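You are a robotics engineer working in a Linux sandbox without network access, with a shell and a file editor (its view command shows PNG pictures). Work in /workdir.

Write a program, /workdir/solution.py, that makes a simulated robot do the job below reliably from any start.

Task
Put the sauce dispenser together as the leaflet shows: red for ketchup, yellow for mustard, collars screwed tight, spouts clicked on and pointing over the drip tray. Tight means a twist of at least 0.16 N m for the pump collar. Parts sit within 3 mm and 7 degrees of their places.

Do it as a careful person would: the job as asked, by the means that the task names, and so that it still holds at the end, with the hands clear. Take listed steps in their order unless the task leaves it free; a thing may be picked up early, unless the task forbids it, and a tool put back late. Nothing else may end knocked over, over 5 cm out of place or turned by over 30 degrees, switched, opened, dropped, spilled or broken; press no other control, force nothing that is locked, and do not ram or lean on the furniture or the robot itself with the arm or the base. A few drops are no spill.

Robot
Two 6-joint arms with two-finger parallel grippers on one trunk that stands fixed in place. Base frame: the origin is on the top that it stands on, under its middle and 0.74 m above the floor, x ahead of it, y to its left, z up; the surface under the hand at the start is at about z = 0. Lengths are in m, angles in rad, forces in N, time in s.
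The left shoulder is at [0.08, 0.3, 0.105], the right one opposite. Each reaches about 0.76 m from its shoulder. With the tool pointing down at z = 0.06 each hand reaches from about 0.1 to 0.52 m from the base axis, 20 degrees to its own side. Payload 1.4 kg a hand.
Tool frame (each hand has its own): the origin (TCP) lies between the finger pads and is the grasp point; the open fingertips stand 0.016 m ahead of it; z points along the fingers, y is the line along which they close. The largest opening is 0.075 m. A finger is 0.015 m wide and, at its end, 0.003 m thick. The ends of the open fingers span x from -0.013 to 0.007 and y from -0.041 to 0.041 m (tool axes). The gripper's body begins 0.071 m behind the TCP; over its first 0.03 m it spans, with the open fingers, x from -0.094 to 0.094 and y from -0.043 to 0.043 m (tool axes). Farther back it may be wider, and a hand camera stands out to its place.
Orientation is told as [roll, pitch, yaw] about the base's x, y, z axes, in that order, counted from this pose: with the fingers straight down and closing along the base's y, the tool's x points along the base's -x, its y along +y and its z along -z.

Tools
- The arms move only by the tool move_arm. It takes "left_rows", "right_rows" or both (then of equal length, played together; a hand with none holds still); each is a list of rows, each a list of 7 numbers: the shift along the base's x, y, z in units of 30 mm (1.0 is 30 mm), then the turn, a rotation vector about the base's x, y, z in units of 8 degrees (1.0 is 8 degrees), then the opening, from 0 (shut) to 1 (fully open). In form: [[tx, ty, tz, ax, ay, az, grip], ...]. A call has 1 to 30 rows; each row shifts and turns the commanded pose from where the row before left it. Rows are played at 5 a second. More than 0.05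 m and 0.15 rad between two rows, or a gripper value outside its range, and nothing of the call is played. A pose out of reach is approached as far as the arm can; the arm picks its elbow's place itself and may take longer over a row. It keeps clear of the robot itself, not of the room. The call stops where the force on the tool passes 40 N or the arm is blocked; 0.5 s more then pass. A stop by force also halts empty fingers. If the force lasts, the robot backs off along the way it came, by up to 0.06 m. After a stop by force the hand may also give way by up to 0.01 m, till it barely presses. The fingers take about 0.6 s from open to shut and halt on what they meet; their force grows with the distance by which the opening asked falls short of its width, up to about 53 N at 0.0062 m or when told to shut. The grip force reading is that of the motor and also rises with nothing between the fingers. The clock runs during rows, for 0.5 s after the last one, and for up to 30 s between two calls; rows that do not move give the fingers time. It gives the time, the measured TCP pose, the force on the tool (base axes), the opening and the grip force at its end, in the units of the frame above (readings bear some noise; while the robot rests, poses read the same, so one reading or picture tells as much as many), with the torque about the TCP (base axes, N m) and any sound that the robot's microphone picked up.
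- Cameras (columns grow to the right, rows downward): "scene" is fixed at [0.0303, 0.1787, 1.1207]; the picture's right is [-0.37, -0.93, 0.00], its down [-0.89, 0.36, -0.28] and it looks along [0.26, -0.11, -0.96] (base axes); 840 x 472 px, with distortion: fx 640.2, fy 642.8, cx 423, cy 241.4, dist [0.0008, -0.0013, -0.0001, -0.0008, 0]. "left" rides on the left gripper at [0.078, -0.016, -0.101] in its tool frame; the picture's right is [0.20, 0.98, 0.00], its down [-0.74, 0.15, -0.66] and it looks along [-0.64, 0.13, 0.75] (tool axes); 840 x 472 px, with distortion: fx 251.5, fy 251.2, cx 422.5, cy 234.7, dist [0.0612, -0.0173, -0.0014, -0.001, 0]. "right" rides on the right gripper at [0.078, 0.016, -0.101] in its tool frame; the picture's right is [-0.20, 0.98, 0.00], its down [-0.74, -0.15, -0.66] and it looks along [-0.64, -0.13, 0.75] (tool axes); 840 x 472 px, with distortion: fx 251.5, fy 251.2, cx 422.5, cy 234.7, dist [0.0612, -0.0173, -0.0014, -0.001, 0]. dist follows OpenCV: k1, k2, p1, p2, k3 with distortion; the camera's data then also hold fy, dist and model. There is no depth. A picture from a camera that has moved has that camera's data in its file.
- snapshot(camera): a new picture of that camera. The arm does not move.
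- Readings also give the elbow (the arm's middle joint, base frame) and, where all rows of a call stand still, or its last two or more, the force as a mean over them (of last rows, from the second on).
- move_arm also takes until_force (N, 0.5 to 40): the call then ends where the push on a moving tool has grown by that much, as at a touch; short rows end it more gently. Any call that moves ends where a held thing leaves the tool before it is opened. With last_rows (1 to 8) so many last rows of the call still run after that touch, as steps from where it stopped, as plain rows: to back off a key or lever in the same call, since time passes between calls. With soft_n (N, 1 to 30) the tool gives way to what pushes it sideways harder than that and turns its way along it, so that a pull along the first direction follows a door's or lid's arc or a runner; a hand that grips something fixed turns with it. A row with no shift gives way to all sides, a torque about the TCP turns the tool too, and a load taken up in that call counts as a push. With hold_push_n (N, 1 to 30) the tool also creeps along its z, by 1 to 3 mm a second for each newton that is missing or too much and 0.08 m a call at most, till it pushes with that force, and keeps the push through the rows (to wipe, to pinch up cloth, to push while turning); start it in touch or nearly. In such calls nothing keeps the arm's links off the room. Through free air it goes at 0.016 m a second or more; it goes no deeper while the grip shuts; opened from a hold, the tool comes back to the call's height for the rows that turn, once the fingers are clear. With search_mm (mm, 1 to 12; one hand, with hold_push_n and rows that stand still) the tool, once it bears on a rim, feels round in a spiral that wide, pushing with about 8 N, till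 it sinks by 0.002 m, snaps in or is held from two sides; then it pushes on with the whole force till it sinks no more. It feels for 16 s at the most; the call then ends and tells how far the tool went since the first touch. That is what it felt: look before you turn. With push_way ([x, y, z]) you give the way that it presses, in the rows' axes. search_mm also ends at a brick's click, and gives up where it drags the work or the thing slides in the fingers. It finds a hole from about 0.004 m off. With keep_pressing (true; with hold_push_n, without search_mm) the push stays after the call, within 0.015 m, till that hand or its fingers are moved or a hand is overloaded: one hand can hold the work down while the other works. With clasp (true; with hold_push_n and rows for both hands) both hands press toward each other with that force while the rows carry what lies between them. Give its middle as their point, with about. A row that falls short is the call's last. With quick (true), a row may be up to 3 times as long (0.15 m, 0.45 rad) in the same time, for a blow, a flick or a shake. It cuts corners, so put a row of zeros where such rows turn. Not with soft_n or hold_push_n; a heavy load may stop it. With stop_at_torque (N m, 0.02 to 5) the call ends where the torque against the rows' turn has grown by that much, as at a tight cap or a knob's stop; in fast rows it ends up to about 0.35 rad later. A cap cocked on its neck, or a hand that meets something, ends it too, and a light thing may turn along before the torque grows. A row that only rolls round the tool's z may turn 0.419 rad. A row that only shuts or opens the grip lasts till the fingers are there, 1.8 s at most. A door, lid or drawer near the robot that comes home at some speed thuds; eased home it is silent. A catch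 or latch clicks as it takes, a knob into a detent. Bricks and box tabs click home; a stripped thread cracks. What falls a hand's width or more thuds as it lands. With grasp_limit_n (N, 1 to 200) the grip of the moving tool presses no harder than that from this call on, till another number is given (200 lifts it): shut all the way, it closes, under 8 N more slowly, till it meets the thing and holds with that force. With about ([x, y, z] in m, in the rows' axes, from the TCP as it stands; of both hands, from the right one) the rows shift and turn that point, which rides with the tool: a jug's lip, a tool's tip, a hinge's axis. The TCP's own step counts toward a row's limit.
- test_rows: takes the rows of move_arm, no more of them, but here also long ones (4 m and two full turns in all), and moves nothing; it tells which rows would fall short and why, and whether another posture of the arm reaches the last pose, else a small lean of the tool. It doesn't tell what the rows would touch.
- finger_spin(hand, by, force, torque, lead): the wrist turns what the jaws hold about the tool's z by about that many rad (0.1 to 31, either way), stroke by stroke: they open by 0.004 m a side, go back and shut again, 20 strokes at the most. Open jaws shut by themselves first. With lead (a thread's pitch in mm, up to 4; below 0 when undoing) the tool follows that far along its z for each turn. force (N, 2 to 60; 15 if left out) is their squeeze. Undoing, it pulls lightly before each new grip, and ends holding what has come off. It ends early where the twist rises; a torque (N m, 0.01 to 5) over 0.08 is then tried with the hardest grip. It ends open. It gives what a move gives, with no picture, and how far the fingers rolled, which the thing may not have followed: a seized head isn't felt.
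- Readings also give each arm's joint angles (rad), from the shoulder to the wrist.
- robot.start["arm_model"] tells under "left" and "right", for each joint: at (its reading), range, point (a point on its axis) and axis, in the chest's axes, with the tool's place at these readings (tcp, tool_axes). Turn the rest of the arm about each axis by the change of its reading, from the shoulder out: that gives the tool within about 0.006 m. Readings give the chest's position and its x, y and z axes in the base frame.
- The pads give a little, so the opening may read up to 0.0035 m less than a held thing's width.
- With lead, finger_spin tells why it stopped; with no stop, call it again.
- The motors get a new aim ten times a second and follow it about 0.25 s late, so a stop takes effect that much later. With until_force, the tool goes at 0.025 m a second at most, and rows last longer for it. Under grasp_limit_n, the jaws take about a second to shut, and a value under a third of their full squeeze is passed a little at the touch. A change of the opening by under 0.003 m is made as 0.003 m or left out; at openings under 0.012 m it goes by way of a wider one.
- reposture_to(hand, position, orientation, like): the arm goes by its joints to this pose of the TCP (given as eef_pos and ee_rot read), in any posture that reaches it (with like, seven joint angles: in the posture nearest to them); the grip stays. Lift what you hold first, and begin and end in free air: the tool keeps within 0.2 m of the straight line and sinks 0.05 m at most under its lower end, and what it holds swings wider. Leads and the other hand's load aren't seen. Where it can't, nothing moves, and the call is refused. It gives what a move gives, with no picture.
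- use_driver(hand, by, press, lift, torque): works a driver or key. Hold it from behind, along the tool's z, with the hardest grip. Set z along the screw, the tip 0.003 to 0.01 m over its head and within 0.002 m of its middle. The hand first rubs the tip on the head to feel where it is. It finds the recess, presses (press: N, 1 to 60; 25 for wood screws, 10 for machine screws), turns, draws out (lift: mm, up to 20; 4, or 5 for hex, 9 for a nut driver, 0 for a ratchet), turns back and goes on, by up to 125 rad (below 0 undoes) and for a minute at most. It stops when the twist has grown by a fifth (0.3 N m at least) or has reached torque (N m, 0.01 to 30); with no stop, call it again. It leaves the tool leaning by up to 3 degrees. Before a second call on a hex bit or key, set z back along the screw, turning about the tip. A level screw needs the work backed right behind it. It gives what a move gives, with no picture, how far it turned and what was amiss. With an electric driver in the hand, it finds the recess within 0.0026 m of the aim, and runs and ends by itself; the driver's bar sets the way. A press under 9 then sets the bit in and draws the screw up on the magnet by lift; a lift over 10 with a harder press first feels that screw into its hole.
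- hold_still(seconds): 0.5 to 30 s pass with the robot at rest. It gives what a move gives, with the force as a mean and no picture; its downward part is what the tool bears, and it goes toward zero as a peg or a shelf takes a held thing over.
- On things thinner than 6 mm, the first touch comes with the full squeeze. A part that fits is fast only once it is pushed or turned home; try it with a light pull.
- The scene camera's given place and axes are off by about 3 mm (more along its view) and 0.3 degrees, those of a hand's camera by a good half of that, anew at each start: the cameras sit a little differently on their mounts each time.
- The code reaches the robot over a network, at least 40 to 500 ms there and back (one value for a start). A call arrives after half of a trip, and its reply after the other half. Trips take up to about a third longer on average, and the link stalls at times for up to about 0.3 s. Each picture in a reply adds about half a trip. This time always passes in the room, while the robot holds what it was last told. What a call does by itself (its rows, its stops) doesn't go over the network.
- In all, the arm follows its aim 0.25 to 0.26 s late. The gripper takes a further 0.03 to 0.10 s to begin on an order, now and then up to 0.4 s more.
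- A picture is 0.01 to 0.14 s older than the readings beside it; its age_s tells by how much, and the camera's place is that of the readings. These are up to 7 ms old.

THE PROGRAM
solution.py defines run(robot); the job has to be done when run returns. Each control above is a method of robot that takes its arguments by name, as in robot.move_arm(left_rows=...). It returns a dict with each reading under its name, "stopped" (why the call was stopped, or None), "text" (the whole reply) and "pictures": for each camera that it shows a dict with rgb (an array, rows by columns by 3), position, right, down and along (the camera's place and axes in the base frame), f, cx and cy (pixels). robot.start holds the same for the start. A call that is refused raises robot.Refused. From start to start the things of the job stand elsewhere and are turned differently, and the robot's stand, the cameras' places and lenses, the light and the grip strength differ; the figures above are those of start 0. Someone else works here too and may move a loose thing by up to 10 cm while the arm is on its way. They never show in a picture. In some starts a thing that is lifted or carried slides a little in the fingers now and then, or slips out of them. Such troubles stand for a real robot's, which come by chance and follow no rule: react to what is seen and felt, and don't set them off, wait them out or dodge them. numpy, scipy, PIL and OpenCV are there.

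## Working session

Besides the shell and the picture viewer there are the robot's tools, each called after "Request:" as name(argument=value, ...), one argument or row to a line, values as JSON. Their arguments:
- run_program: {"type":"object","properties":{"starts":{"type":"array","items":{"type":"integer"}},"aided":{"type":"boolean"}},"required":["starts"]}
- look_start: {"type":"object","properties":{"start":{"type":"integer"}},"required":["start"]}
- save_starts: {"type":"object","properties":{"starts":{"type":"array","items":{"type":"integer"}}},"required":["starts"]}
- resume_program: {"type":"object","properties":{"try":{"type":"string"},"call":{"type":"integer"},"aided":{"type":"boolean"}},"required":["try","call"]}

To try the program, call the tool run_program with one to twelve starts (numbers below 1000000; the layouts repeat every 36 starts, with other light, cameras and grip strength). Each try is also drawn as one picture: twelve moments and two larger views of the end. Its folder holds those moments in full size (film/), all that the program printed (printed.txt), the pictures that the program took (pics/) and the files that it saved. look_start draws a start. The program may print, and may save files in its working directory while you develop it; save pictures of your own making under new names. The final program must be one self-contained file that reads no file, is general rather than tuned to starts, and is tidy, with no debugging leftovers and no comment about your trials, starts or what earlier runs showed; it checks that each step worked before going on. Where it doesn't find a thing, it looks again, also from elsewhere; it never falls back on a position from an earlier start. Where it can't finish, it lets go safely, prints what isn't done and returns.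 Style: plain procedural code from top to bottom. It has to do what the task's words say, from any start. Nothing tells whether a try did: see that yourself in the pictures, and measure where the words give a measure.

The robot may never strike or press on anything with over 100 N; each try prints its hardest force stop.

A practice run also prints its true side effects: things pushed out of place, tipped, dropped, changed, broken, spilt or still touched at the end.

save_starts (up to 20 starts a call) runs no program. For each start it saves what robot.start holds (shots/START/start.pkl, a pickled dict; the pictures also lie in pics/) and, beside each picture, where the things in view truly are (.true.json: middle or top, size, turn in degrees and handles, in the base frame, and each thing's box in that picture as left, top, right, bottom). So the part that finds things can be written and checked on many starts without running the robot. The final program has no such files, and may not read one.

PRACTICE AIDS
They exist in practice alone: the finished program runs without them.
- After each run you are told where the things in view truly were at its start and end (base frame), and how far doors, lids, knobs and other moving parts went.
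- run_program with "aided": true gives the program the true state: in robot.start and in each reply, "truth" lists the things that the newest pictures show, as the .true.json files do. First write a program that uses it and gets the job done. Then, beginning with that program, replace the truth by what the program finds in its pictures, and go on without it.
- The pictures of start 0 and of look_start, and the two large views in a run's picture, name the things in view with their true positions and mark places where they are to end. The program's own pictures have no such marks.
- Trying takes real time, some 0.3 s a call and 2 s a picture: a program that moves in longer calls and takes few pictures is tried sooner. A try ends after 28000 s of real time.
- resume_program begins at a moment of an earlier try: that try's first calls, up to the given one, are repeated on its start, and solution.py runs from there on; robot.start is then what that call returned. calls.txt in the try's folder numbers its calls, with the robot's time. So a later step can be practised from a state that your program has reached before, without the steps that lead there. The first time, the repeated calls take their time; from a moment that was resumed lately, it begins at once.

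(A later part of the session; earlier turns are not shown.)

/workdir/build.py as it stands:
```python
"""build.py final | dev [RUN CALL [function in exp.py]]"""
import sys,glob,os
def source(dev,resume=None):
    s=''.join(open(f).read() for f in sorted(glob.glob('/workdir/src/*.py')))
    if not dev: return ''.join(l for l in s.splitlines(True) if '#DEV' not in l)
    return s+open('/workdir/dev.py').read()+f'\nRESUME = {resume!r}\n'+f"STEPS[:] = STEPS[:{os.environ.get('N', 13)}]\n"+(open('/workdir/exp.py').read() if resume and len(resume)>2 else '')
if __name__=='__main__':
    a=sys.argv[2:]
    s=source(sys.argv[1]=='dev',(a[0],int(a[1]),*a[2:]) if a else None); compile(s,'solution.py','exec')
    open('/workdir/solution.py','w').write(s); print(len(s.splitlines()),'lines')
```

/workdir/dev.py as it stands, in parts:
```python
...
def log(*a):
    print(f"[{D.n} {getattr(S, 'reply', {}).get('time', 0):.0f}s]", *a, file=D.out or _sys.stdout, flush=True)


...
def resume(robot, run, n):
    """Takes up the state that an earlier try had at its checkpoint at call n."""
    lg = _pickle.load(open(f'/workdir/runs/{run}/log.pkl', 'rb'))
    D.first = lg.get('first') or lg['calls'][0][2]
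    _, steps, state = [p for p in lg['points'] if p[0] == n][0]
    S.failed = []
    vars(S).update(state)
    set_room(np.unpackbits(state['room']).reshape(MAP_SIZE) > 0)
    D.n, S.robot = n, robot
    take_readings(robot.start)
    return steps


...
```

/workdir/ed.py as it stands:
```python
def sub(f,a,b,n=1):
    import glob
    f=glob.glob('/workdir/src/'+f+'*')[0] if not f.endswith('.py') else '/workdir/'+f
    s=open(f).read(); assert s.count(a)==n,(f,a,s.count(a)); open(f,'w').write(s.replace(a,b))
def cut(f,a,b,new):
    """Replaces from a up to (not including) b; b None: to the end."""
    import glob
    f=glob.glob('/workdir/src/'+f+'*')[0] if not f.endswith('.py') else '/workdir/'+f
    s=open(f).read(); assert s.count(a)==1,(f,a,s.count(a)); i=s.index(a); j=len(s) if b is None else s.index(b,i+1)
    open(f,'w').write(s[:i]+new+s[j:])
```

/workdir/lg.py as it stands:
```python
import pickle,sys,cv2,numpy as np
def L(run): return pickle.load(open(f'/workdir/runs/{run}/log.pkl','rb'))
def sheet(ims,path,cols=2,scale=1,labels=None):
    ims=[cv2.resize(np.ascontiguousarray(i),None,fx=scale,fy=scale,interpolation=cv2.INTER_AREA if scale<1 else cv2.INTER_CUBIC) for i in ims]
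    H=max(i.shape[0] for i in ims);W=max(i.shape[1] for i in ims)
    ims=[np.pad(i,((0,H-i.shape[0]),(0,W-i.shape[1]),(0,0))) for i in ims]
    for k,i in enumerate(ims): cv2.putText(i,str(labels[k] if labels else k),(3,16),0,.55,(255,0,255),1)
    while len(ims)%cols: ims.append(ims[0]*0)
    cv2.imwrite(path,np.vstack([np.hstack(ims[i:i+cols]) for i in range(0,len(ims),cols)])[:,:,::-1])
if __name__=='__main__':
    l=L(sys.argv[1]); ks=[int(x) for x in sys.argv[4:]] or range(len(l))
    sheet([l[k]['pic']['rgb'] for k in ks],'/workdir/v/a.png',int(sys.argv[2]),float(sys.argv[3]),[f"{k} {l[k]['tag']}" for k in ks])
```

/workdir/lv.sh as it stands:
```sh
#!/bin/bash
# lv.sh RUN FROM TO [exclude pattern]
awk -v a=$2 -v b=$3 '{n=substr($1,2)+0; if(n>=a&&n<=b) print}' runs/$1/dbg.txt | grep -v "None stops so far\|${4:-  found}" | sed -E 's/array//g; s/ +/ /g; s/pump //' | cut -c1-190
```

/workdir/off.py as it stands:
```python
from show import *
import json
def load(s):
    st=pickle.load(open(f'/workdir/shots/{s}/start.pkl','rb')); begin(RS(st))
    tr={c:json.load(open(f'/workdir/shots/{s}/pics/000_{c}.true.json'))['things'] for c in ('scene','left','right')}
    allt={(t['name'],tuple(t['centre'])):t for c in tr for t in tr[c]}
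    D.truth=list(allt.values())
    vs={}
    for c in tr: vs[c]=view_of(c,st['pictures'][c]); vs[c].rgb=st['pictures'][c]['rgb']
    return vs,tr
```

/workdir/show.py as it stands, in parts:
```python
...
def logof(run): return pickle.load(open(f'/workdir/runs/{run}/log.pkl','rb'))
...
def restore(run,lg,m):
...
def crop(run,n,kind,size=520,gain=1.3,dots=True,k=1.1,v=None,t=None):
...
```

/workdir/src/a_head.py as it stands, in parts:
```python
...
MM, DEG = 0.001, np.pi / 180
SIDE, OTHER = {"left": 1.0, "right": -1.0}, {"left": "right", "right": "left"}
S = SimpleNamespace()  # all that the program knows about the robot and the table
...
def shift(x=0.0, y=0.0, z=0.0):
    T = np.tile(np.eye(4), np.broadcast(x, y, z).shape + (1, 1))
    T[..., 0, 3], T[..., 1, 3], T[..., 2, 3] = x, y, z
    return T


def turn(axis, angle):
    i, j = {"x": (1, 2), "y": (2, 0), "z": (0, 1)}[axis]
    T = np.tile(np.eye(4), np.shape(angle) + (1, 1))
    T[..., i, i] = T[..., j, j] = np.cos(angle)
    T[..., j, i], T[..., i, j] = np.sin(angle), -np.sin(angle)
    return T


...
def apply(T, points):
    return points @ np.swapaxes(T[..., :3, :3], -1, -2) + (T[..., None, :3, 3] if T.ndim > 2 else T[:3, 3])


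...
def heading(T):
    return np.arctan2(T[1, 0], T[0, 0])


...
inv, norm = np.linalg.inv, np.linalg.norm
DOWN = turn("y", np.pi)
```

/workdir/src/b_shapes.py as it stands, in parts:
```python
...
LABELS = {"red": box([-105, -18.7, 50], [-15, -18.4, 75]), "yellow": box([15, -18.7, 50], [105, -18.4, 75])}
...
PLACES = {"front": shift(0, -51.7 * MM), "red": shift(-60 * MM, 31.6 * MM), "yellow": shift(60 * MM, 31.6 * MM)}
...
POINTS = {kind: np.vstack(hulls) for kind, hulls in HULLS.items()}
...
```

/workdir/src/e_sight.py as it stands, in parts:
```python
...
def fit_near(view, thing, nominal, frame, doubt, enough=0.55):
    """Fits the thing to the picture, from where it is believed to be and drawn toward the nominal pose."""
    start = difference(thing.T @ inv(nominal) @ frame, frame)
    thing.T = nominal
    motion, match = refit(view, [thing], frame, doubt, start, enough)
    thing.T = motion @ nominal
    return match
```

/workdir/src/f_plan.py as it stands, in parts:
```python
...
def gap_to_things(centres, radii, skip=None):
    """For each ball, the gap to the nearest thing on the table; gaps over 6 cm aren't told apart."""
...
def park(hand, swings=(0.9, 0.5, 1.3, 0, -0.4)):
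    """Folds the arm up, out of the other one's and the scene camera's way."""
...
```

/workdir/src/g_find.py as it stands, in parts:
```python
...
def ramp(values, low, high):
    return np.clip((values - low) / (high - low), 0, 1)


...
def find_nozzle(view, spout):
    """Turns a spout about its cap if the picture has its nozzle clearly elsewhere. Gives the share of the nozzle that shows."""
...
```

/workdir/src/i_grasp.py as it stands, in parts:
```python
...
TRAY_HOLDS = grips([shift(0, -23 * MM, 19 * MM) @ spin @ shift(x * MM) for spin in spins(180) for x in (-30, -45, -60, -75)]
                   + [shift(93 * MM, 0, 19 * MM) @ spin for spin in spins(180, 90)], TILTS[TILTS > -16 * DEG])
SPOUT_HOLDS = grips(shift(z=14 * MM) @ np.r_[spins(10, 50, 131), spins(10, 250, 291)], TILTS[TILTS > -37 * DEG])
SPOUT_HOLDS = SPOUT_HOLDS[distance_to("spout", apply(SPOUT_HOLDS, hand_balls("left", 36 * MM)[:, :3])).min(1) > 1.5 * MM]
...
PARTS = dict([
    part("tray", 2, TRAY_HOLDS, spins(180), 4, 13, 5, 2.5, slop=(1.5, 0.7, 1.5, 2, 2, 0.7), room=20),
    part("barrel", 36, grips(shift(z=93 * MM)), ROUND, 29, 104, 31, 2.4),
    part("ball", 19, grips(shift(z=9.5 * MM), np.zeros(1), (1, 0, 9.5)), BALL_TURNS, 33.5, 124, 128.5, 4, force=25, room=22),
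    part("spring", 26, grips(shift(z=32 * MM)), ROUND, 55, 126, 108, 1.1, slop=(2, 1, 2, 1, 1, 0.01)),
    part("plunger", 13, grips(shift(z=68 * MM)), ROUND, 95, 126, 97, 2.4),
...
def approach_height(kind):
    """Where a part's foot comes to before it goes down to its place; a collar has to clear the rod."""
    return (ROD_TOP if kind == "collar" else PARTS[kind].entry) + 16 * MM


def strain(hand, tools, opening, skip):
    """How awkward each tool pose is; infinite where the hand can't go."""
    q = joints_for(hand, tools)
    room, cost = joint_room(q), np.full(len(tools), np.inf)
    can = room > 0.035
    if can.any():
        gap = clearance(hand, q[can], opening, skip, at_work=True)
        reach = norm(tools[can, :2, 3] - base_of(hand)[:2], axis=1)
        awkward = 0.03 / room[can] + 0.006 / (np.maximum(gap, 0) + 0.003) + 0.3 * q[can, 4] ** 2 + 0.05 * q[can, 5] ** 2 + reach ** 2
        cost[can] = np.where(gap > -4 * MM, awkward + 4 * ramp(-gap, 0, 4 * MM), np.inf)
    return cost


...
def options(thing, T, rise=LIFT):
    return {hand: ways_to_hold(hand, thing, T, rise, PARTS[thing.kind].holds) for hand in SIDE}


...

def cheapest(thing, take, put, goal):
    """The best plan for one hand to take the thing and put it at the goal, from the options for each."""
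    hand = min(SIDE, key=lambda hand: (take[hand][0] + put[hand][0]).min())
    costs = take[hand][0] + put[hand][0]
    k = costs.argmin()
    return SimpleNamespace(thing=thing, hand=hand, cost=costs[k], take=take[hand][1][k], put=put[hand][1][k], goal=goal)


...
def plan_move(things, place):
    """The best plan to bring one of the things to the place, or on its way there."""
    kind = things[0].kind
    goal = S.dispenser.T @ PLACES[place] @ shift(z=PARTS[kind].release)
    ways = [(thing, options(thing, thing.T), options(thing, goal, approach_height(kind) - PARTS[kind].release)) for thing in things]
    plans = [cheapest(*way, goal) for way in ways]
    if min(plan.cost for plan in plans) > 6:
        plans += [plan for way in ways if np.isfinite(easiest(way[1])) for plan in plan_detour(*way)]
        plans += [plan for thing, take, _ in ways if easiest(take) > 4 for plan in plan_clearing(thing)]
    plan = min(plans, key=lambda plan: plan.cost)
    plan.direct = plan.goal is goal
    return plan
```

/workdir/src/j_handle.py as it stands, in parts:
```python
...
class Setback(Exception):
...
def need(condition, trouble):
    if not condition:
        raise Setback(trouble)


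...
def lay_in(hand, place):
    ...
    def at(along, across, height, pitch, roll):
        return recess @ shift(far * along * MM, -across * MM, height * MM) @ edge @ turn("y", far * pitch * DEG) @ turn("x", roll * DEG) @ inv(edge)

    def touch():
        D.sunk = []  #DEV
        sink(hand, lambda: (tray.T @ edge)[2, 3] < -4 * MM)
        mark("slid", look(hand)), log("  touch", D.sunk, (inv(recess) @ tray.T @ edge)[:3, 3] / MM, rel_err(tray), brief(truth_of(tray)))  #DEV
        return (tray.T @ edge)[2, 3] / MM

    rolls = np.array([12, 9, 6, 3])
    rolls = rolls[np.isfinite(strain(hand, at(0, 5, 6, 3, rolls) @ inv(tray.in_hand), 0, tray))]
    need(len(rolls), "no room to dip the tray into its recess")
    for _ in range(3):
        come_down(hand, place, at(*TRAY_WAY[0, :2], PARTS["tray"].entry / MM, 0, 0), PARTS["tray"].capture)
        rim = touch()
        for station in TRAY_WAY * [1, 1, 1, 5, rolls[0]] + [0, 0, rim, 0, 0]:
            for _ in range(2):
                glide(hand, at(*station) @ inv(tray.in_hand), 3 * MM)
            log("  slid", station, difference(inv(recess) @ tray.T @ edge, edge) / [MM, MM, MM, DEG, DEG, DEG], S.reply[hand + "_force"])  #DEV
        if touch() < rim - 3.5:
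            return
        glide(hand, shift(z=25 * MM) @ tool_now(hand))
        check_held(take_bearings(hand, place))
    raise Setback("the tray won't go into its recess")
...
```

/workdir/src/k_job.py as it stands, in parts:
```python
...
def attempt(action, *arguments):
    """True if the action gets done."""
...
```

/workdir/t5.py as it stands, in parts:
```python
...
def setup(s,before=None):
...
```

```bash
cd /workdir; ./lv.sh 024_start2 70 200 "  found\|  slid" | head -40; echo; ./lv.sh 024_start12 70 300 "  found\|  slid" | head -50
```

```text
[73 147s] loose tray 0.53 0.65 [-3.655 4.651 0. ] err [-2.7 6. 1.3 0.8]
[77 152s] loose tray 0.56 0.8 [-0.507 0.794 -0. ] err [-3.2 6.8 1.2 -0. ]
[79 154s] miss [-0.097 -0.01 -0.949]
[82 157s] lifted 1.9 held 0.44 0.78 [-0.054 -0.454 -0.95 1.404 0.92 -0.125] err [-3.1 6.4 -0. 0. ]
[84 162s] refit dispenser [0.54 0.75 0.73 0.78 0.51 0.75 0.51 0.5 0.46]
[84 162s] SETBACK no room to dip the tray into its recess
[97 182s] set down [33.1, 30.4, 30.3, 29.2] [0.198 0.082 0.001]
[100 185s] PICK tray left 2.09 tilt 3 3 at [0.199 0.082] to [0.222 0.337 0.005] 
[103 188s] loose tray 0.7 0.82 [ 0.081 -1.094 0. ] err [-3.3 -2.5 1.3 0.4]
[106 191s] loose tray 0.7 0.75 [0.834 0.419 0. ] err [-2.4 -2.1 1.3 0.6]
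[107 192s] miss [-0.734 -0.462 -0.041]
[110 195s] lifted 1.9 held 0.72 0.82 [-0.075 -0.466 0.033 -0.397 -0.793 -0.022] err [-2.8 -1.4 2. 0.5]
[112 202s] refit dispenser [0.56 0.69 0.73 0.58 0.72 0.5 0.49 0.46 0.45]
[112 202s] SETBACK no room to dip the tray into its recess
[124 219s] set down [32.8, 31.0, 30.0, 29.9, 29.6] [0.198 0.003 0.002]
[127 222s] PICK tray left 2.24 tilt 9 9 at [0.198 0.003] to [0.222 0.337 0.005] 
[130 226s] loose tray 0.48 0.92 [1.274 2.841 0. ] err [-4.9 0.8 1.3 -0.6]
[133 229s] loose tray 0.48 0.63 [1.705 0.291 0. ] err [-3.2 1.1 1.3 -0.5]
[134 230s] miss [ 0.86 0.878 -0.549]
[137 233s] lifted 2.2 held 0.49 0.92 [-0.687 -0.965 -0.185 -1.336 0.718 -0.361] err [-3.9 1.5 1.8 0.3]
[140 244s] refit dispenser [0.38 0.7 0.69 0.51 0.61 0.52 0.67 0.43 0.4 ]
[156 257s] lined 3 9 0.8 bear 0.72 [-3.489 2.039 -0.131 0.224 0.532 -0.022] held 0.87 0.81 [ 0.053 -0.105 -0.386 0.349 0.287 -0.012] rel (([ 0.9, -0.8, -1.8]), 1)
[168 268s] touch [45.9, 45.1, 43.6, 42.3, 41.0, 40.3, 40.1, 38.9, 38.7, 38.6] [ 36.986 -32.251 10.471] (([ 0.3, -1.2, -2.9]), 4) ('drip tray', [0.213, 0.327, 0.022], 88.0, 4, [0.008, 0.036])
[191 301s] touch [32.7, 31.2, 30.5, 30.3, 30.0] [ 29.306 -24.584 1.837] (([ 1.5, -1.5, -3.5]), 0) ('drip tray', [0.219, 0.335, 0.015], 88.0, 0, [0.004, 0.026])
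[194 304s] seated 0.83 [-0.005 -0.163 0.615 0.805 -0.263 0.339] bear 0.73 [-3.378 1.742 -1.278 0.059 0.186 -0.249] ('drip tray', [0.219, 0.335, 0.015], 88.0, 0, [0.004, 0.026])
[194 304s] DONE tray front
[195 308s] cpu 53 rss 420

[70 127s] calibration [0.82 0.83 0.83 0.78 0.72 0.78 0. 0.83 0.81 0.77 0.77 0.72 0.8 0.74 0.77 0.77 0.82 0.71 0.81]
[70 127s] {'left': (([-0.06, -0.28, -0.31, 0.13, -0.03, -4.11]), ([-1.4, -2.7, -0.2, -0.3, 1.6, -0.9])), 'right': (([ 0.5 , 0.25, -0.42, 1.54, -1.19, -2.36]), ([ 3.9, -1.2, -0.9, 1.7, -0.1, 
[70 127s] MAP [] missing []
[71 127s] PICK tray left 4.8 tilt 12 12 at [0.605 0.249] to [0.333 0.176 0.005] 
[75 145s] loose tray 0.5 0.79 [0.702 3.296 0. ] err [-1.4 3.2 1.3 0.2]
[80 150s] loose tray 0.1 0.0 [55.831 45.464 0. ] err [54.4 48.6 1.3 0.7]
[80 150s] SETBACK the tray is no longer where it was
[101 179s] PICK tray left 6.05 tilt 18 18 at [0.605 0.25 ] to [0.333 0.176 0.005] 
[105 188s] loose tray 0.63 0.79 [-2.608 -3.394 0. ] err [-4.6 -2.4 1.3 0.7]
[110 193s] loose tray 0.65 0.71 [-0.829 -2.531 0. ] err [-5.4 -4.9 1.3 0.6]
[117 199s] miss [-0.707 0.841 -2.572]
[120 202s] lifted 2.1 held 0.77 0.80 [ 0.239 -0.352 -0.038 -0.097 0.015 0.078] err [ 0. -2.4 0.3 -0.1]
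[122 208s] refit dispenser [0.64 0.63 0.64 0.59 0.71]
[128 212s] lined 1 2 0.9 bear 0.75 [ 3.675 -2.693 -0.792 -0.475 -0.28 0.179] held 0.90 0.87 [ 0.168 -0.247 -0.343 -0.185 -0.141 0.079] rel (([-3.7, 0. , 1.7]), 1)
[134 217s] touch [47.5, 45.9, 45.8, 45.7] [ 99.039 -28.898 16.463] (([-3.3, 0.2, 2.7]), 1) ('drip tray', [0.329, 0.175, 0.025], -135.0, 1, [0.014, 0.037])
[154 250s] touch [44.8, 44.7] [ 93.827 -27.427 15.192] (([-2. , -2.5, 1.9]), 2) ('drip tray', [0.334, 0.178, 0.023], -136.0, 2, [0.009, 0.037])
[161 255s] lined 1 2 0.7 bear 0.72 [ 4.296 -2.452 -0.238 -0.489 -0.23 0.222] held 0.86 0.84 [ 0.086 -0.16 -0.268 -0.168 -0.028 0.073] rel (([-3. , -0.5, 2. ]), 0)
[165 258s] touch [46.1, 45.9] [100.087 -28.174 16.594] (([-3.6, -0.3, 1.3]), 0) ('drip tray', [0.329, 0.174, 0.028], -135.0, 0, [0.016, 0.039])
[185 290s] touch [44.6, 44.5] [ 94.756 -27.945 15.387] (([-3. , -1.8, 2.1]), 2) ('drip tray', [0.334, 0.178, 0.023], -136.0, 2, [0.008, 0.037])
[190 293s] NOTE move_arm stopped in row 2 (left hand): the force on the tool passed its limit at 40 N (the readings are from after the stop); the commanded pose is now the measured one stopp
[193 296s] lined 1 2 0.8 bear 0.76 [ 4.268 -2.713 -0.342 -0.457 -0.302 0.286] held 0.84 0.84 [ 0.116 -0.222 -0.25 -0.316 -0.153 0.057] rel (([-3.8, -0.9, 1.9]), 0)
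[198 300s] touch [47.6, 47.2, 46.7] [ 99.965 -29.094 17.685] (([-4. , -1.7, 1.8]), 1) ('drip tray', [0.329, 0.175, 0.028], -135.0, 1, [0.017, 0.04])
[218 331s] touch [44.6, 44.2] [ 93.772 -28.066 14.981] (([-2.5, -1.8, 1.5]), 2) ('drip tray', [0.334, 0.178, 0.023], -136.0, 2, [0.008, 0.037])
[220 333s] SETBACK the tray won't go into its recess
[233 348s] set down [35.5, 33.3, 31.4, 29.9, 29.7, 29.5] [ 0.277 0.519 -0. ]
[236 351s] PICK tray left 1.87 tilt 3 3 at [0.277 0.519] to [0.333 0.176 0.005] 
[239 356s] loose tray 0.55 0.78 [-3.785 1.661 0. ] err [-5.2 1.7 1.3 0.3]
[243 360s] loose tray 0.49 0.71 [ 1.435 -0.79 0. ] err [-3.8 0.9 1.3 -0.2]
[246 363s] miss [ 0.491 -0.558 0.386]
[249 366s] lifted 2.1 held 0.62 0.73 [-0.314 0.302 -0.268 -0.65 0.322 0.193] err [-4.9 1.4 0.6 0.3]
[263 383s] lined 2 6 1.2 bear 0.68 [-0.642 -4.197 -0.548 -0.211 -0.024 -0.022] held 0.78 0.73 [ 0.083 0.055 -0.232 -0.507 -0.28 -0.033] rel (([-0.3, -0.3, -0.3]), 3)
[268 387s] touch [42.3, 41.6, 40.9] [-38.355 -29.656 14.075] (([-0.1, -0.2, 0. ]), 3) ('drip tray', [0.337, 0.186, 0.026], 44.0, 3, [0.011, 0.042])
[288 417s] touch [37.4, 37.0] [-28.674 -25.422 9.883] (([ 0.1, -0.2, -0.1]), 2) ('drip tray', [0.332, 0.176, 0.021], 44.0, 2, [0.01, 0.033])
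[291 420s] seated 0.8 [-0.855 -0.431 -1.437 -0.354 0.616 -0.077] bear 0.73 [-0.821 -3.56 -0.288 -0.173 0.15 -0.15 ] ('drip tray', [0.333, 0.175, 0.015], 44.0, 0, [0.004, 0.026])
[291 420s] DONE tray front
[292 426s] cpu 56 rss 417
```

```bash
cd /workdir; python3 show.py 024_start12 75 80 110 154 -r -g 1.3; grep "slid" runs/024_start12/dbg.txt | head -8 | sed -E 's/ +/ /g'
```

```text
[120 202s] slid? 0.8 0.84 [ 0.222 -0.783 -0.514 -0.225 -0.076 -0.158]
[136 220s] slid [-7. 6. 23.463 0. 0. ] [ 7.784 -8.683 21.361 -0.569 -0.209 -0.165] [0.8, -0.3, -1.6]
[138 224s] slid [-7. -4. 23.463 0. 0. ] [ 7.855 -5.1 20.177 -1.658 -0.184 -0.239] [-0.8, -0.2, -2.1]
[140 229s] slid [-7. -4. 18.463 5. 12. ] [ 7.237 2.298 18.119 11.433 -4.852 0.757] [-0.2, 0.7, 0.2]
[142 233s] slid [ 8. -4. 18.463 5. 12. ] [ 0.294 2.683 19.208 11.923 -6.554 0.262] [-3.1, -1.3, 0.5]
[144 236s] slid [ 6. -4. 10.463 2.5 12. ] [ 0.41 1.468 10.753 11.493 -3.874 -0.321] [-1.1, -0.4, 1.7]
[146 239s] slid [ 2. 7. 11.463 2.5 12. ] [ 0.485 -4.148 11.983 12.565 -3.144 -0.252] [-0.2, -2.0, 0.8]
[148 244s] slid [ 0. 5. 11.463 2.5 0. ] [ 1.762 -4.505 13.193 0.83 -2.652 -0.557] [-2.4, 1.9, -0.2]
```

View /workdir/v/a.png

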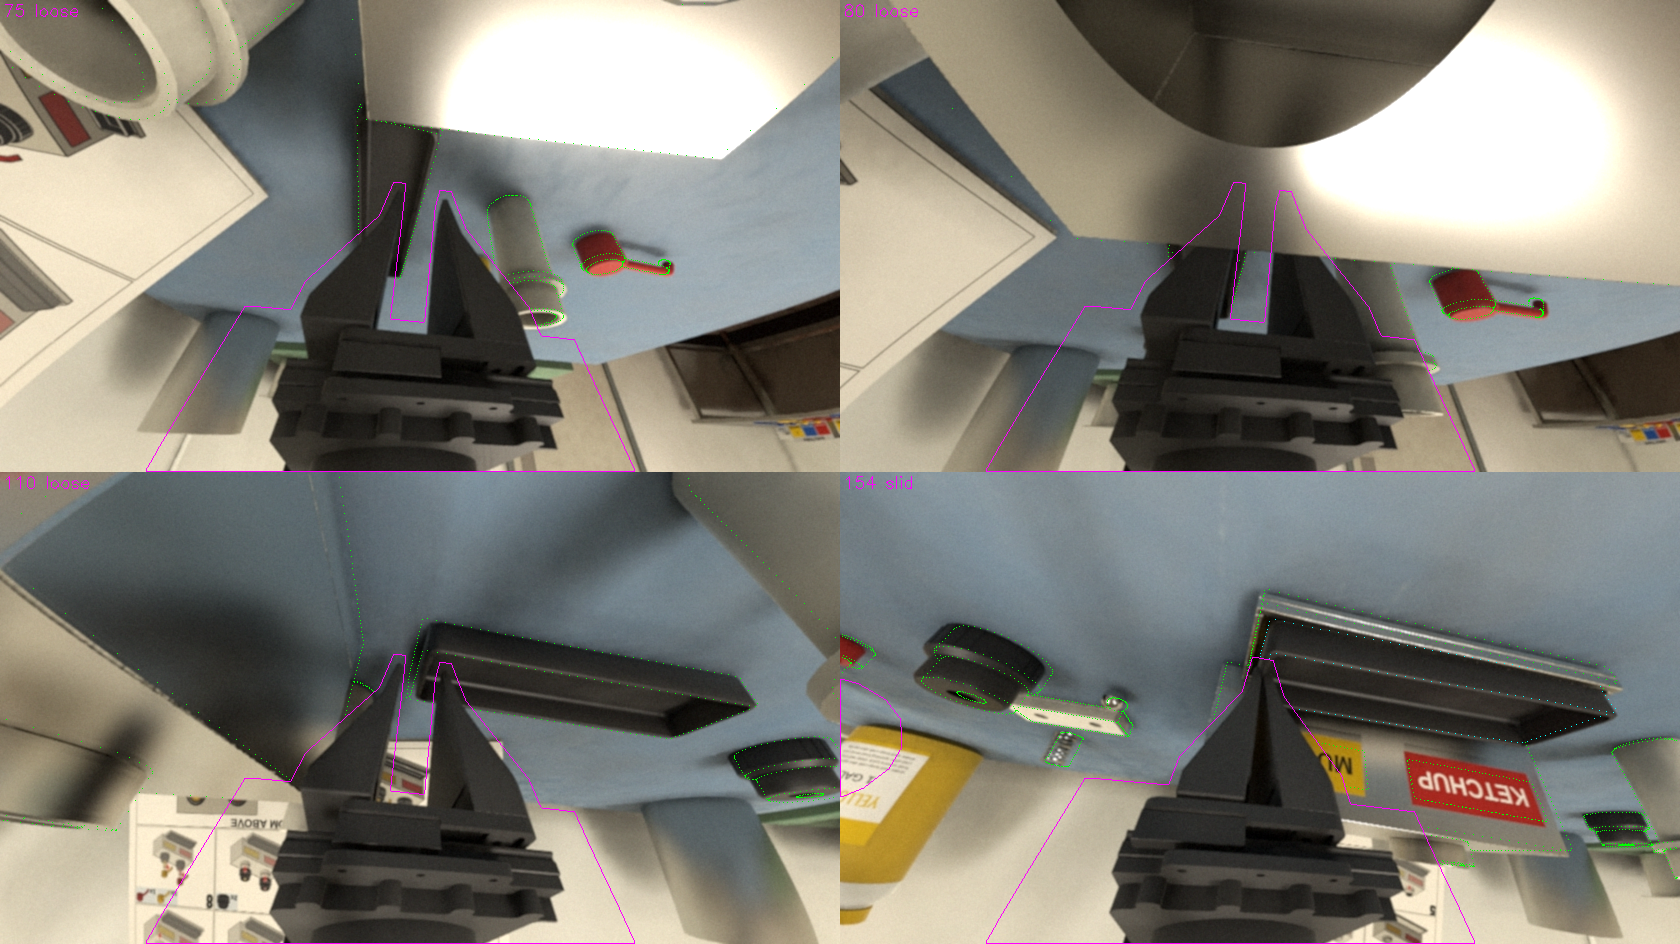

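```bash
cd /workdir; cat > e.py <<'E'
from ed import *
sub('i','''        cost[can] = np.where(gap > -4 * MM, awkward + 4 * ramp(-gap, 0, 4 * MM), np.inf)
''','''        blind = gap_to_things(apply(tools[can], np.linspace(0.3, 0.9, 8)[:, None] * S.mount[hand][:3, 3]), 0, skip).min(1) < 0
        cost[can] = np.where(gap > -4 * MM, awkward + 4 * ramp(-gap, 0, 4 * MM) + 4 * blind, np.inf)
''')
sub('i','''def cheapest(thing, take, put, goal):''','''def options_at_place(thing, goal):
    """options() for fitting the thing. The tray goes in by a hold on its long wall, with its front dipped."""
    ways = options(thing, goal, approach_height(thing.kind) - PARTS[thing.kind].release)
    for hand, (cost, tools) in ways.items() if thing.kind == "tray" else []:
        edge = goal @ shift(y=POINTS["tray"][:, 1].min())
        dipped = shift(z=5 * MM) @ edge @ turn("x", 10 * DEG) @ inv(edge) @ tools
        cost += np.minimum(strain(hand, dipped, 0, thing) / 2, 4) + np.where(abs(TRAY_HOLDS[:, 1, 1]) > 0.5, 0, np.inf)
    return ways


def cheapest(thing, take, put, goal):''')
sub('i',"options(thing, goal, approach_height(kind) - PARTS[kind].release)) for thing in things]","options_at_place(thing, goal)) for thing in things]")
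sub('j','''    rolls = np.array([12, 9, 6, 3])
    rolls = rolls[np.isfinite(strain(hand, at(0, 5, 6, 3, rolls) @ inv(tray.in_hand), 0, tray))]
    need(len(rolls), "no room to dip the tray into its recess")
''','''    rolls = np.array([12, 9, 6])
    roll = max(rolls[np.isfinite(strain(hand, at(0, 5, 6, 3, rolls) @ inv(tray.in_hand), 0, tray))], default=3)
''')
sub('j',"[1, 1, 1, 5, rolls[0]]","[1, 1, 1, 5, roll]")
E
python3 e.py; cat t2.py; time python3 t2.py 2>&1 | cut -c1-200
```

```text
"""Plan feasibility for all layouts, from the true places."""
from t5 import *
import time
for s in [int(a) for a in sys.argv[1:]] or range(36):
    setup(s,'tray'); out=[]; t0=time.time()
    for kind in PARTS:
        for t,place in zip([t for t in S.things if t.kind==kind],['front'] if kind=='tray' else ['red','yellow']):
            p=plan_move([t],place)
            if p.cost>4 or not p.direct: out.append(f"{kind}@{t.T[0,3]:.2f},{t.T[1,3]:.2f} {p.cost:.1f} {'' if p.direct else 'via' if p.thing is t else 'clear '+p.thing.kind}")
        S.things=[t for t in S.things if t.kind!=kind]
    print(s,round(time.time()-t0),*out,sep='; ',flush=True)
0; 10; spout@0.49,-0.27 3.2 via
1; 5
2; 8; tray@0.33,0.67 6.3 
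3; 12; tray@0.70,0.24 6.8 via; spout@0.34,-0.32 3.3 via
4; 4
5; 5
6; 5
7; 14; tray@0.78,0.31 8.8 clear barrel; spout@0.46,0.48 22.4 via
8; 11; spout@0.16,0.26 5.4 via
9; 5
10; 5
11; 5
12; 5; tray@0.61,0.25 5.2 ; collar@0.83,0.36 inf 
13; 10; spout@0.31,-0.07 3.0 via
14; 9; spout@0.57,0.45 3.6 via
15; 5
16; 5
17; 9; spout@0.52,-0.10 3.7 via
18; 9; spout@0.22,0.29 3.0 via
19; 10; spout@0.58,-0.17 3.6 via
20; 4
21; 10; spout@0.43,-0.33 3.1 via
22; 11; spout@0.24,-0.24 3.2 via
23; 6
24; 9; spout@0.20,0.36 3.0 via
25; 12; tray@0.78,0.19 6.2 ; spout@0.47,0.01 5.1 via
26; 8; spout@0.30,0.34 3.2 via
27; 9; spout@0.22,-0.09 4.5 via
28; 4
29; 9; spout@0.42,-0.03 3.4 via
30; 5
31; 5
32; 9; spout@0.55,-0.17 3.7 via
33; 12; tray@0.27,0.21 3.7 via; spout@-0.11,0.08 4.4 ; spout@0.46,0.04 3.7 via
34; 10; tray@0.38,0.71 5.9 ; spout@0.14,0.08 2.9 via
35; 4
real	4m38.243s
user	4m35.307s
sys	0m3.632s
```

```bash
cd /workdir; cat t5.py | head -20; cat > t3.py <<'E'
from t5 import *
for s in [7,12]:
    setup(s,'tray'); print(s,S.dispenser.T[:2,3],heading(S.dispenser.T)/DEG)
    for t in S.things: print('  ',t.kind,t.colour,t.T[:2,3])
    t=[t for t in S.things if t.kind=='spout'][0]
    S.things=[u for u in S.things if u.kind in('dispenser','spout')]
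    for place in LABELS:
        goal=S.dispenser.T@PLACES[place]@shift(z=PARTS['spout'].release); w=options_at_place(t,goal)
        for h in SIDE:
            c=w[h][0]; k=np.argsort(c)[:400]; k=k[np.isfinite(c[k])]
            print(place,h,len(k),[(round(c[i],1),round(heading(SPOUT_HOLDS[i]@DOWN)/DEG),round(np.arccos(-SPOUT_HOLDS[i][2,2])/DEG)) for i in k[:6]])
E
python3 t3.py | sed -E 's/np.float64//g'
```

```text
from off import *
D.out=open('/dev/null','w')
def setup(s,before=None):
    vs,tr=load(s); S.things=[]; S.missing=[]
    for k,T,x in true_things():
        t=new_thing(k,None); t.T=T; S.things.append(t)
        if k=='dispenser': S.dispenser=t
    for h in SIDE: S.q[h]=TUCKED+[.9*SIDE[h],0,0,0,0,0]
    for kind in PARTS:
        if kind==before: break
        S.things=[t for t in S.things if t.kind!=kind]
    return vs
def best(t,holds,alike,top=2):
    how=PARTS[t.kind]
    for hand in SIDE:
        tools=(t.T@alike[:,None]@holds).reshape(-1,4,4); op=how.opening
        q=joints_for(hand,tools); room=joint_room(q); ok=room>0.035
        if not ok.any(): print(' ',hand,'no reach',room.max().round(3)); continue
        tools,q=tools[ok],q[ok]; g=clearance(hand,q,op,t,at_work=True)
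        g2=np.array([np.where(joint_room(qq)>.035,clearance(hand,np.nan_to_num(qq),o,t,at_work=True),-1) for qq,o in ((joints_for(hand,shift(z=LIFT)@tools),how.width),(joints_for(hand,tools@shift(z=-BACK_OFF)),op))])
7 [0.333 0.298] 9.0
   dispenser None [0.333 0.298]
   tray None [0.779 0.31 ]
   barrel None [0.614 0.352]
   ball None [ 0.272 -0.183]
   spring None [0.46  0.172]
   plunger None [0.554 0.076]
   barrel None [ 0.232 -0.246]
   ball None [ 0.438 -0.054]
   spring None [0.267 0.066]
   plunger None [0.559 0.191]
   collar None [0.631 0.502]
   spout None [0.456 0.482]
   collar None [0.469 0.017]
   spout None [ 0.171 -0.011]
   rest None [ 0.297 -0.099]
red left 0 []
red right 22 [((1.4), 60, 63), ((1.4), 70, 63), ((1.5), 60, 66), ((1.5), 70, 66), ((1.5), 60, 60), ((1.5), 60, 69)]
yellow left 33 [((0.9), 50, 33), ((0.9), 50, 36), ((0.9), 50, 30), ((1.0), 50, 39), ((1.0), 50, 42), ((1.0), 50, 27)]
yellow right 1 [((2.0), 60, 75)]
12 [0.37  0.139] -136.0
   dispenser None [0.37  0.139]
   tray None [0.607 0.249]
   barrel None [0.523 0.315]
   ball None [ 0.384 -0.035]
   spring None [0.33  0.328]
   plunger None [ 0.114 -0.197]
   barrel None [0.539 0.111]
   ball None [ 0.262 -0.047]
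   spring None [ 0.293 -0.236]
   plunger None [0.591 0.377]
   collar None [0.827 0.363]
   spout None [0.479 0.409]
   collar None [ 0.188 -0.084]
   spout None [ 0.053 -0.13 ]
   rest None [ 0.262 -0.134]
red left 143 [((0.6), 120, 30), ((0.6), 110, 30), ((0.6), 120, 27), ((0.6), 110, 27), ((0.6), 120, 33), ((0.6), 110, 33)]
red right 0 []
yellow left 162 [((0.6), 100, 27), ((0.6), 100, 30), ((0.6), 90, 27), ((0.6), 90, 30), ((0.6), 100, 24), ((0.6), 110, 27)]
yellow right 14 [((1.5), 130, 51), ((1.5), 130, 54), ((1.5), 130, 48), ((1.6), 130, 57), ((1.7), 130, 60), ((1.7), -110, 57)]
```

```bash
cd /workdir; python3 - <<'E'
from show import *
for r in ['023_start25','023_start17']:
    print(r,[(p[0],p[1][:1]) for p in logof(r)['points']][-3:])
E
python3 - <<'E'
from ed import *
sub('dev.py',"    vars(S).update(state)\n","    vars(S).update(state)\n    for t in S.things + S.missing:\n        vars(t).setdefault('sought', False)\n")
E
cat > exp.py <<'E'

def aim(steps):
    log(attempt(aim_spouts))
    for hand in SIDE:
        park(hand)
E
tail -4 runs/023_start25/dbg.txt | cut -c1-250; tail -4 runs/023_start17/dbg.txt | cut -c1-250; tail -3 runs/023_start25/calls.txt | cut -c1-150;  tail -3 runs/023_start17/calls.txt | cut -c1-150
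```

```text
023_start25 [(829, [('spout', 'red')]), (887, [('spout', 'yellow')]), (976, [])]
023_start17 [(858, [('spout', 'red')]), (901, [('spout', 'yellow')]), (987, [])]
[976 1530s]   seated 0.52 [-0.449  0.594 -1.112 -0.327  0.004  0.014] bear 0.78 [-1.388 -0.366  1.59  -0.234  0.118 -0.214] ('pump spout', [0.38, 0.09, 0.177], -156.0, 2, [0.16, 0.194])
[976 1530s] DONE spout yellow
[977 1530s]   NOTE move_arm None stops so far: 1, the hardest at 40 N
[977 1536s] cpu 65 rss 466
[987 1627s]     refit spout [0.46 0.33 0.29 0.45 0.48 0.47 0.34 0.36 0.49]
[987 1627s]   seated 0.46 [-0.143  1.015 -0.058 -0.893  0.621  0.949] bear 0.75 [-1.455 -0.99   0.514 -0.075  0.153 -0.002] ('pump spout', [0.367, -0.001, 0.177], -140.0, 1, [0.161, 0.194])
[987 1627s] DONE spout yellow
[988 1632s] cpu 66 rss 467
975 1530.5 s move_arm
976 1530.8 s snapshot
977 1535.5 s move_arm
986 1626.7 s move_arm
987 1627.0 s snapshot
988 1632.1 s move_arm
```

```bash
cd /workdir; python3 build.py dev 023_start25 976 aim
```

```text
2438 lines
```

Request:
resume_program(
  try="023_start25",
  call=976,
  aided=true,
)

```text
start 25: the program ran to its end; ended at 1604 s after 44 calls; force stops 1, the hardest at 40 N; side effects: none; picture: runs/025_start25/film.png
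truly, at the start (base frame, m): sauce dispenser middle [0.416, 0.121, 0.052], turned -135.0 degrees; drip tray middle [0.784, 0.19, 0.011], turned 162.0 degrees; pump barrel middle [0.604, 0.207, 0.049], turned -75.0 degrees; valve ball middle [0.247, -0.09, 0.01], turned -141.0 degrees; pump spring middle [0.395, 0.295, 0.02], turned 122.0 degrees; pump plunger middle [0.332, -0.07, 0.04], turned -131.0 degrees; pump barrel middle [0.184, -0.03, 0.049], turned -99.0 degrees; valve ball middle [0.379, -0.24, 0.01], turned 52.0 degrees; pump spring middle [0.174, -0.146, 0.02], turned -86.0 degrees; pump plunger middle [0.426, 0.434, 0.04], turned 14.0 degrees; pump collar middle [0.615, 0.411, 0.02], turned -2.0 degrees; pump spout middle [0.561, 0.033, 0.015], turned -129.0 degrees; pump collar middle [0.307, -0.276, 0.02], turned 23.0 degrees; pump spout middle [0.502, -0.011, 0.015], turned 54.0 degrees; ball rest middle [0.297, -0.17, 0.007], turned -135.0 degrees; leaflet middle [0.666, -0.126, 0.133], turned -134.0 degrees
truly, at the end (base frame, m): sauce dispenser middle [0.416, 0.121, 0.052], turned -135.0 degrees; drip tray middle [0.382, 0.158, 0.015], turned -135.0 degrees; pump plunger middle [0.481, 0.141, 0.135], turned -98.0 degrees; pump plunger middle [0.396, 0.056, 0.135], turned -22.0 degrees; pump collar middle [0.481, 0.141, 0.112], turned -37.0 degrees; pump spout middle [0.457, 0.167, 0.178], turned -137.0 degrees; pump collar middle [0.396, 0.057, 0.112], turned 85.0 degrees; pump spout middle [0.372, 0.082, 0.178], turned -137.0 degrees; yellow mustard refill middle [0.233, -0.587, 0.13], turned -130.0 degrees; ball rest middle [0.297, -0.17, 0.007], turned -135.0 degrees
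```

```bash
cd /workdir; sed -E 's/ +/ /g' runs/025_start25/dbg.txt | grep -v "stops so far" | cut -c1-220
```

```text
[978 1535s] aim scene True -2.5 ('pump spout', [0.457, 0.167, 0.178], -137.0, 0, [0.163, 0.193]) ('sauce dispenser', [0.416, 0.121, 0.052], -135.0, 0, [0.0, 0.104])
[979 1535s] aim scene True -20.4 ('pump spout', [0.38, 0.09, 0.177], -156.0, 2, [0.16, 0.194]) ('sauce dispenser', [0.416, 0.121, 0.052], -135.0, 0, [0.0, 0.104])
[979 1535s] TURN left 1.95 27 20.4
[989 1554s] turned [-0.524 0.944 0.596 -0.238 0.107 -0.333] [-0.1, 1.1, -0.3] [-0.01, 0.0, -0.06]
[994 1563s] aim scene True -2.5 ('pump spout', [0.457, 0.167, 0.178], -137.0, 0, [0.163, 0.193]) ('sauce dispenser', [0.416, 0.121, 0.052], -135.0, 0, [0.0, 0.104])
[995 1563s] aim scene False -0.0 ('pump spout', [0.372, 0.082, 0.178], -137.0, 0, [0.163, 0.193]) ('sauce dispenser', [0.416, 0.121, 0.052], -135.0, 0, [0.0, 0.104])
[998 1568s] aim left False -3.0 ('pump spout', [0.372, 0.082, 0.178], -137.0, 0, [0.163, 0.193]) ('sauce dispenser', [0.416, 0.121, 0.052], -135.0, 0, [0.0, 0.104])
[1001 1572s] aim left False -0.0 ('pump spout', [0.372, 0.082, 0.178], -137.0, 0, [0.163, 0.193]) ('sauce dispenser', [0.416, 0.121, 0.052], -135.0, 0, [0.0, 0.104])
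[1004 1577s] aim left False -0.0 ('pump spout', [0.372, 0.082, 0.178], -137.0, 0, [0.163, 0.193]) ('sauce dispenser', [0.416, 0.121, 0.052], -135.0, 0, [0.0, 0.104])
[1007 1581s] aim left False -0.0 ('pump spout', [0.372, 0.082, 0.178], -137.0, 0, [0.163, 0.193]) ('sauce dispenser', [0.416, 0.121, 0.052], -135.0, 0, [0.0, 0.104])
[1010 1585s] aim left False -0.0 ('pump spout', [0.372, 0.082, 0.178], -137.0, 0, [0.163, 0.193]) ('sauce dispenser', [0.416, 0.121, 0.052], -135.0, 0, [0.0, 0.104])
[1013 1588s] aim left False -0.0 ('pump spout', [0.372, 0.082, 0.178], -137.0, 0, [0.163, 0.193]) ('sauce dispenser', [0.416, 0.121, 0.052], -135.0, 0, [0.0, 0.104])
[1018 1598s] aim right True -1.2 ('pump spout', [0.372, 0.082, 0.178], -137.0, 0, [0.163, 0.193]) ('sauce dispenser', [0.416, 0.121, 0.052], -135.0, 0, [0.0, 0.104])
[1018 1598s] True
[1020 1604s] cpu 3 rss 182
```

```bash
cd /workdir; cat > t.py <<'E'
from show import *
run='025_start25'; lg=logof(run); ims=[];lab=[]
for m in lg['views']:
    if m['tag']=='aim' and m['n']>=995:
        v=restore(run,lg,m); t=[t for t in S.things if t.kind=='spout' and t.place=='yellow'][0]
        ims.append(crop(run,0,'spout',420,1.3,True,1.4,v,t)); T=t.T
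        a=find_nozzle(v,t); b=fit_near(v,t,t.T,t.T,[1.5,1.5,1,.5,.5,4]); lab.append(f"{m['n']} {a:.2f} {b:.2f} {heading(inv(T)@t.T)/DEG:.1f}")
sheet(ims,'v/a.png',4,1,lab)
E
python3 t.py
```

```text
(no output)
```

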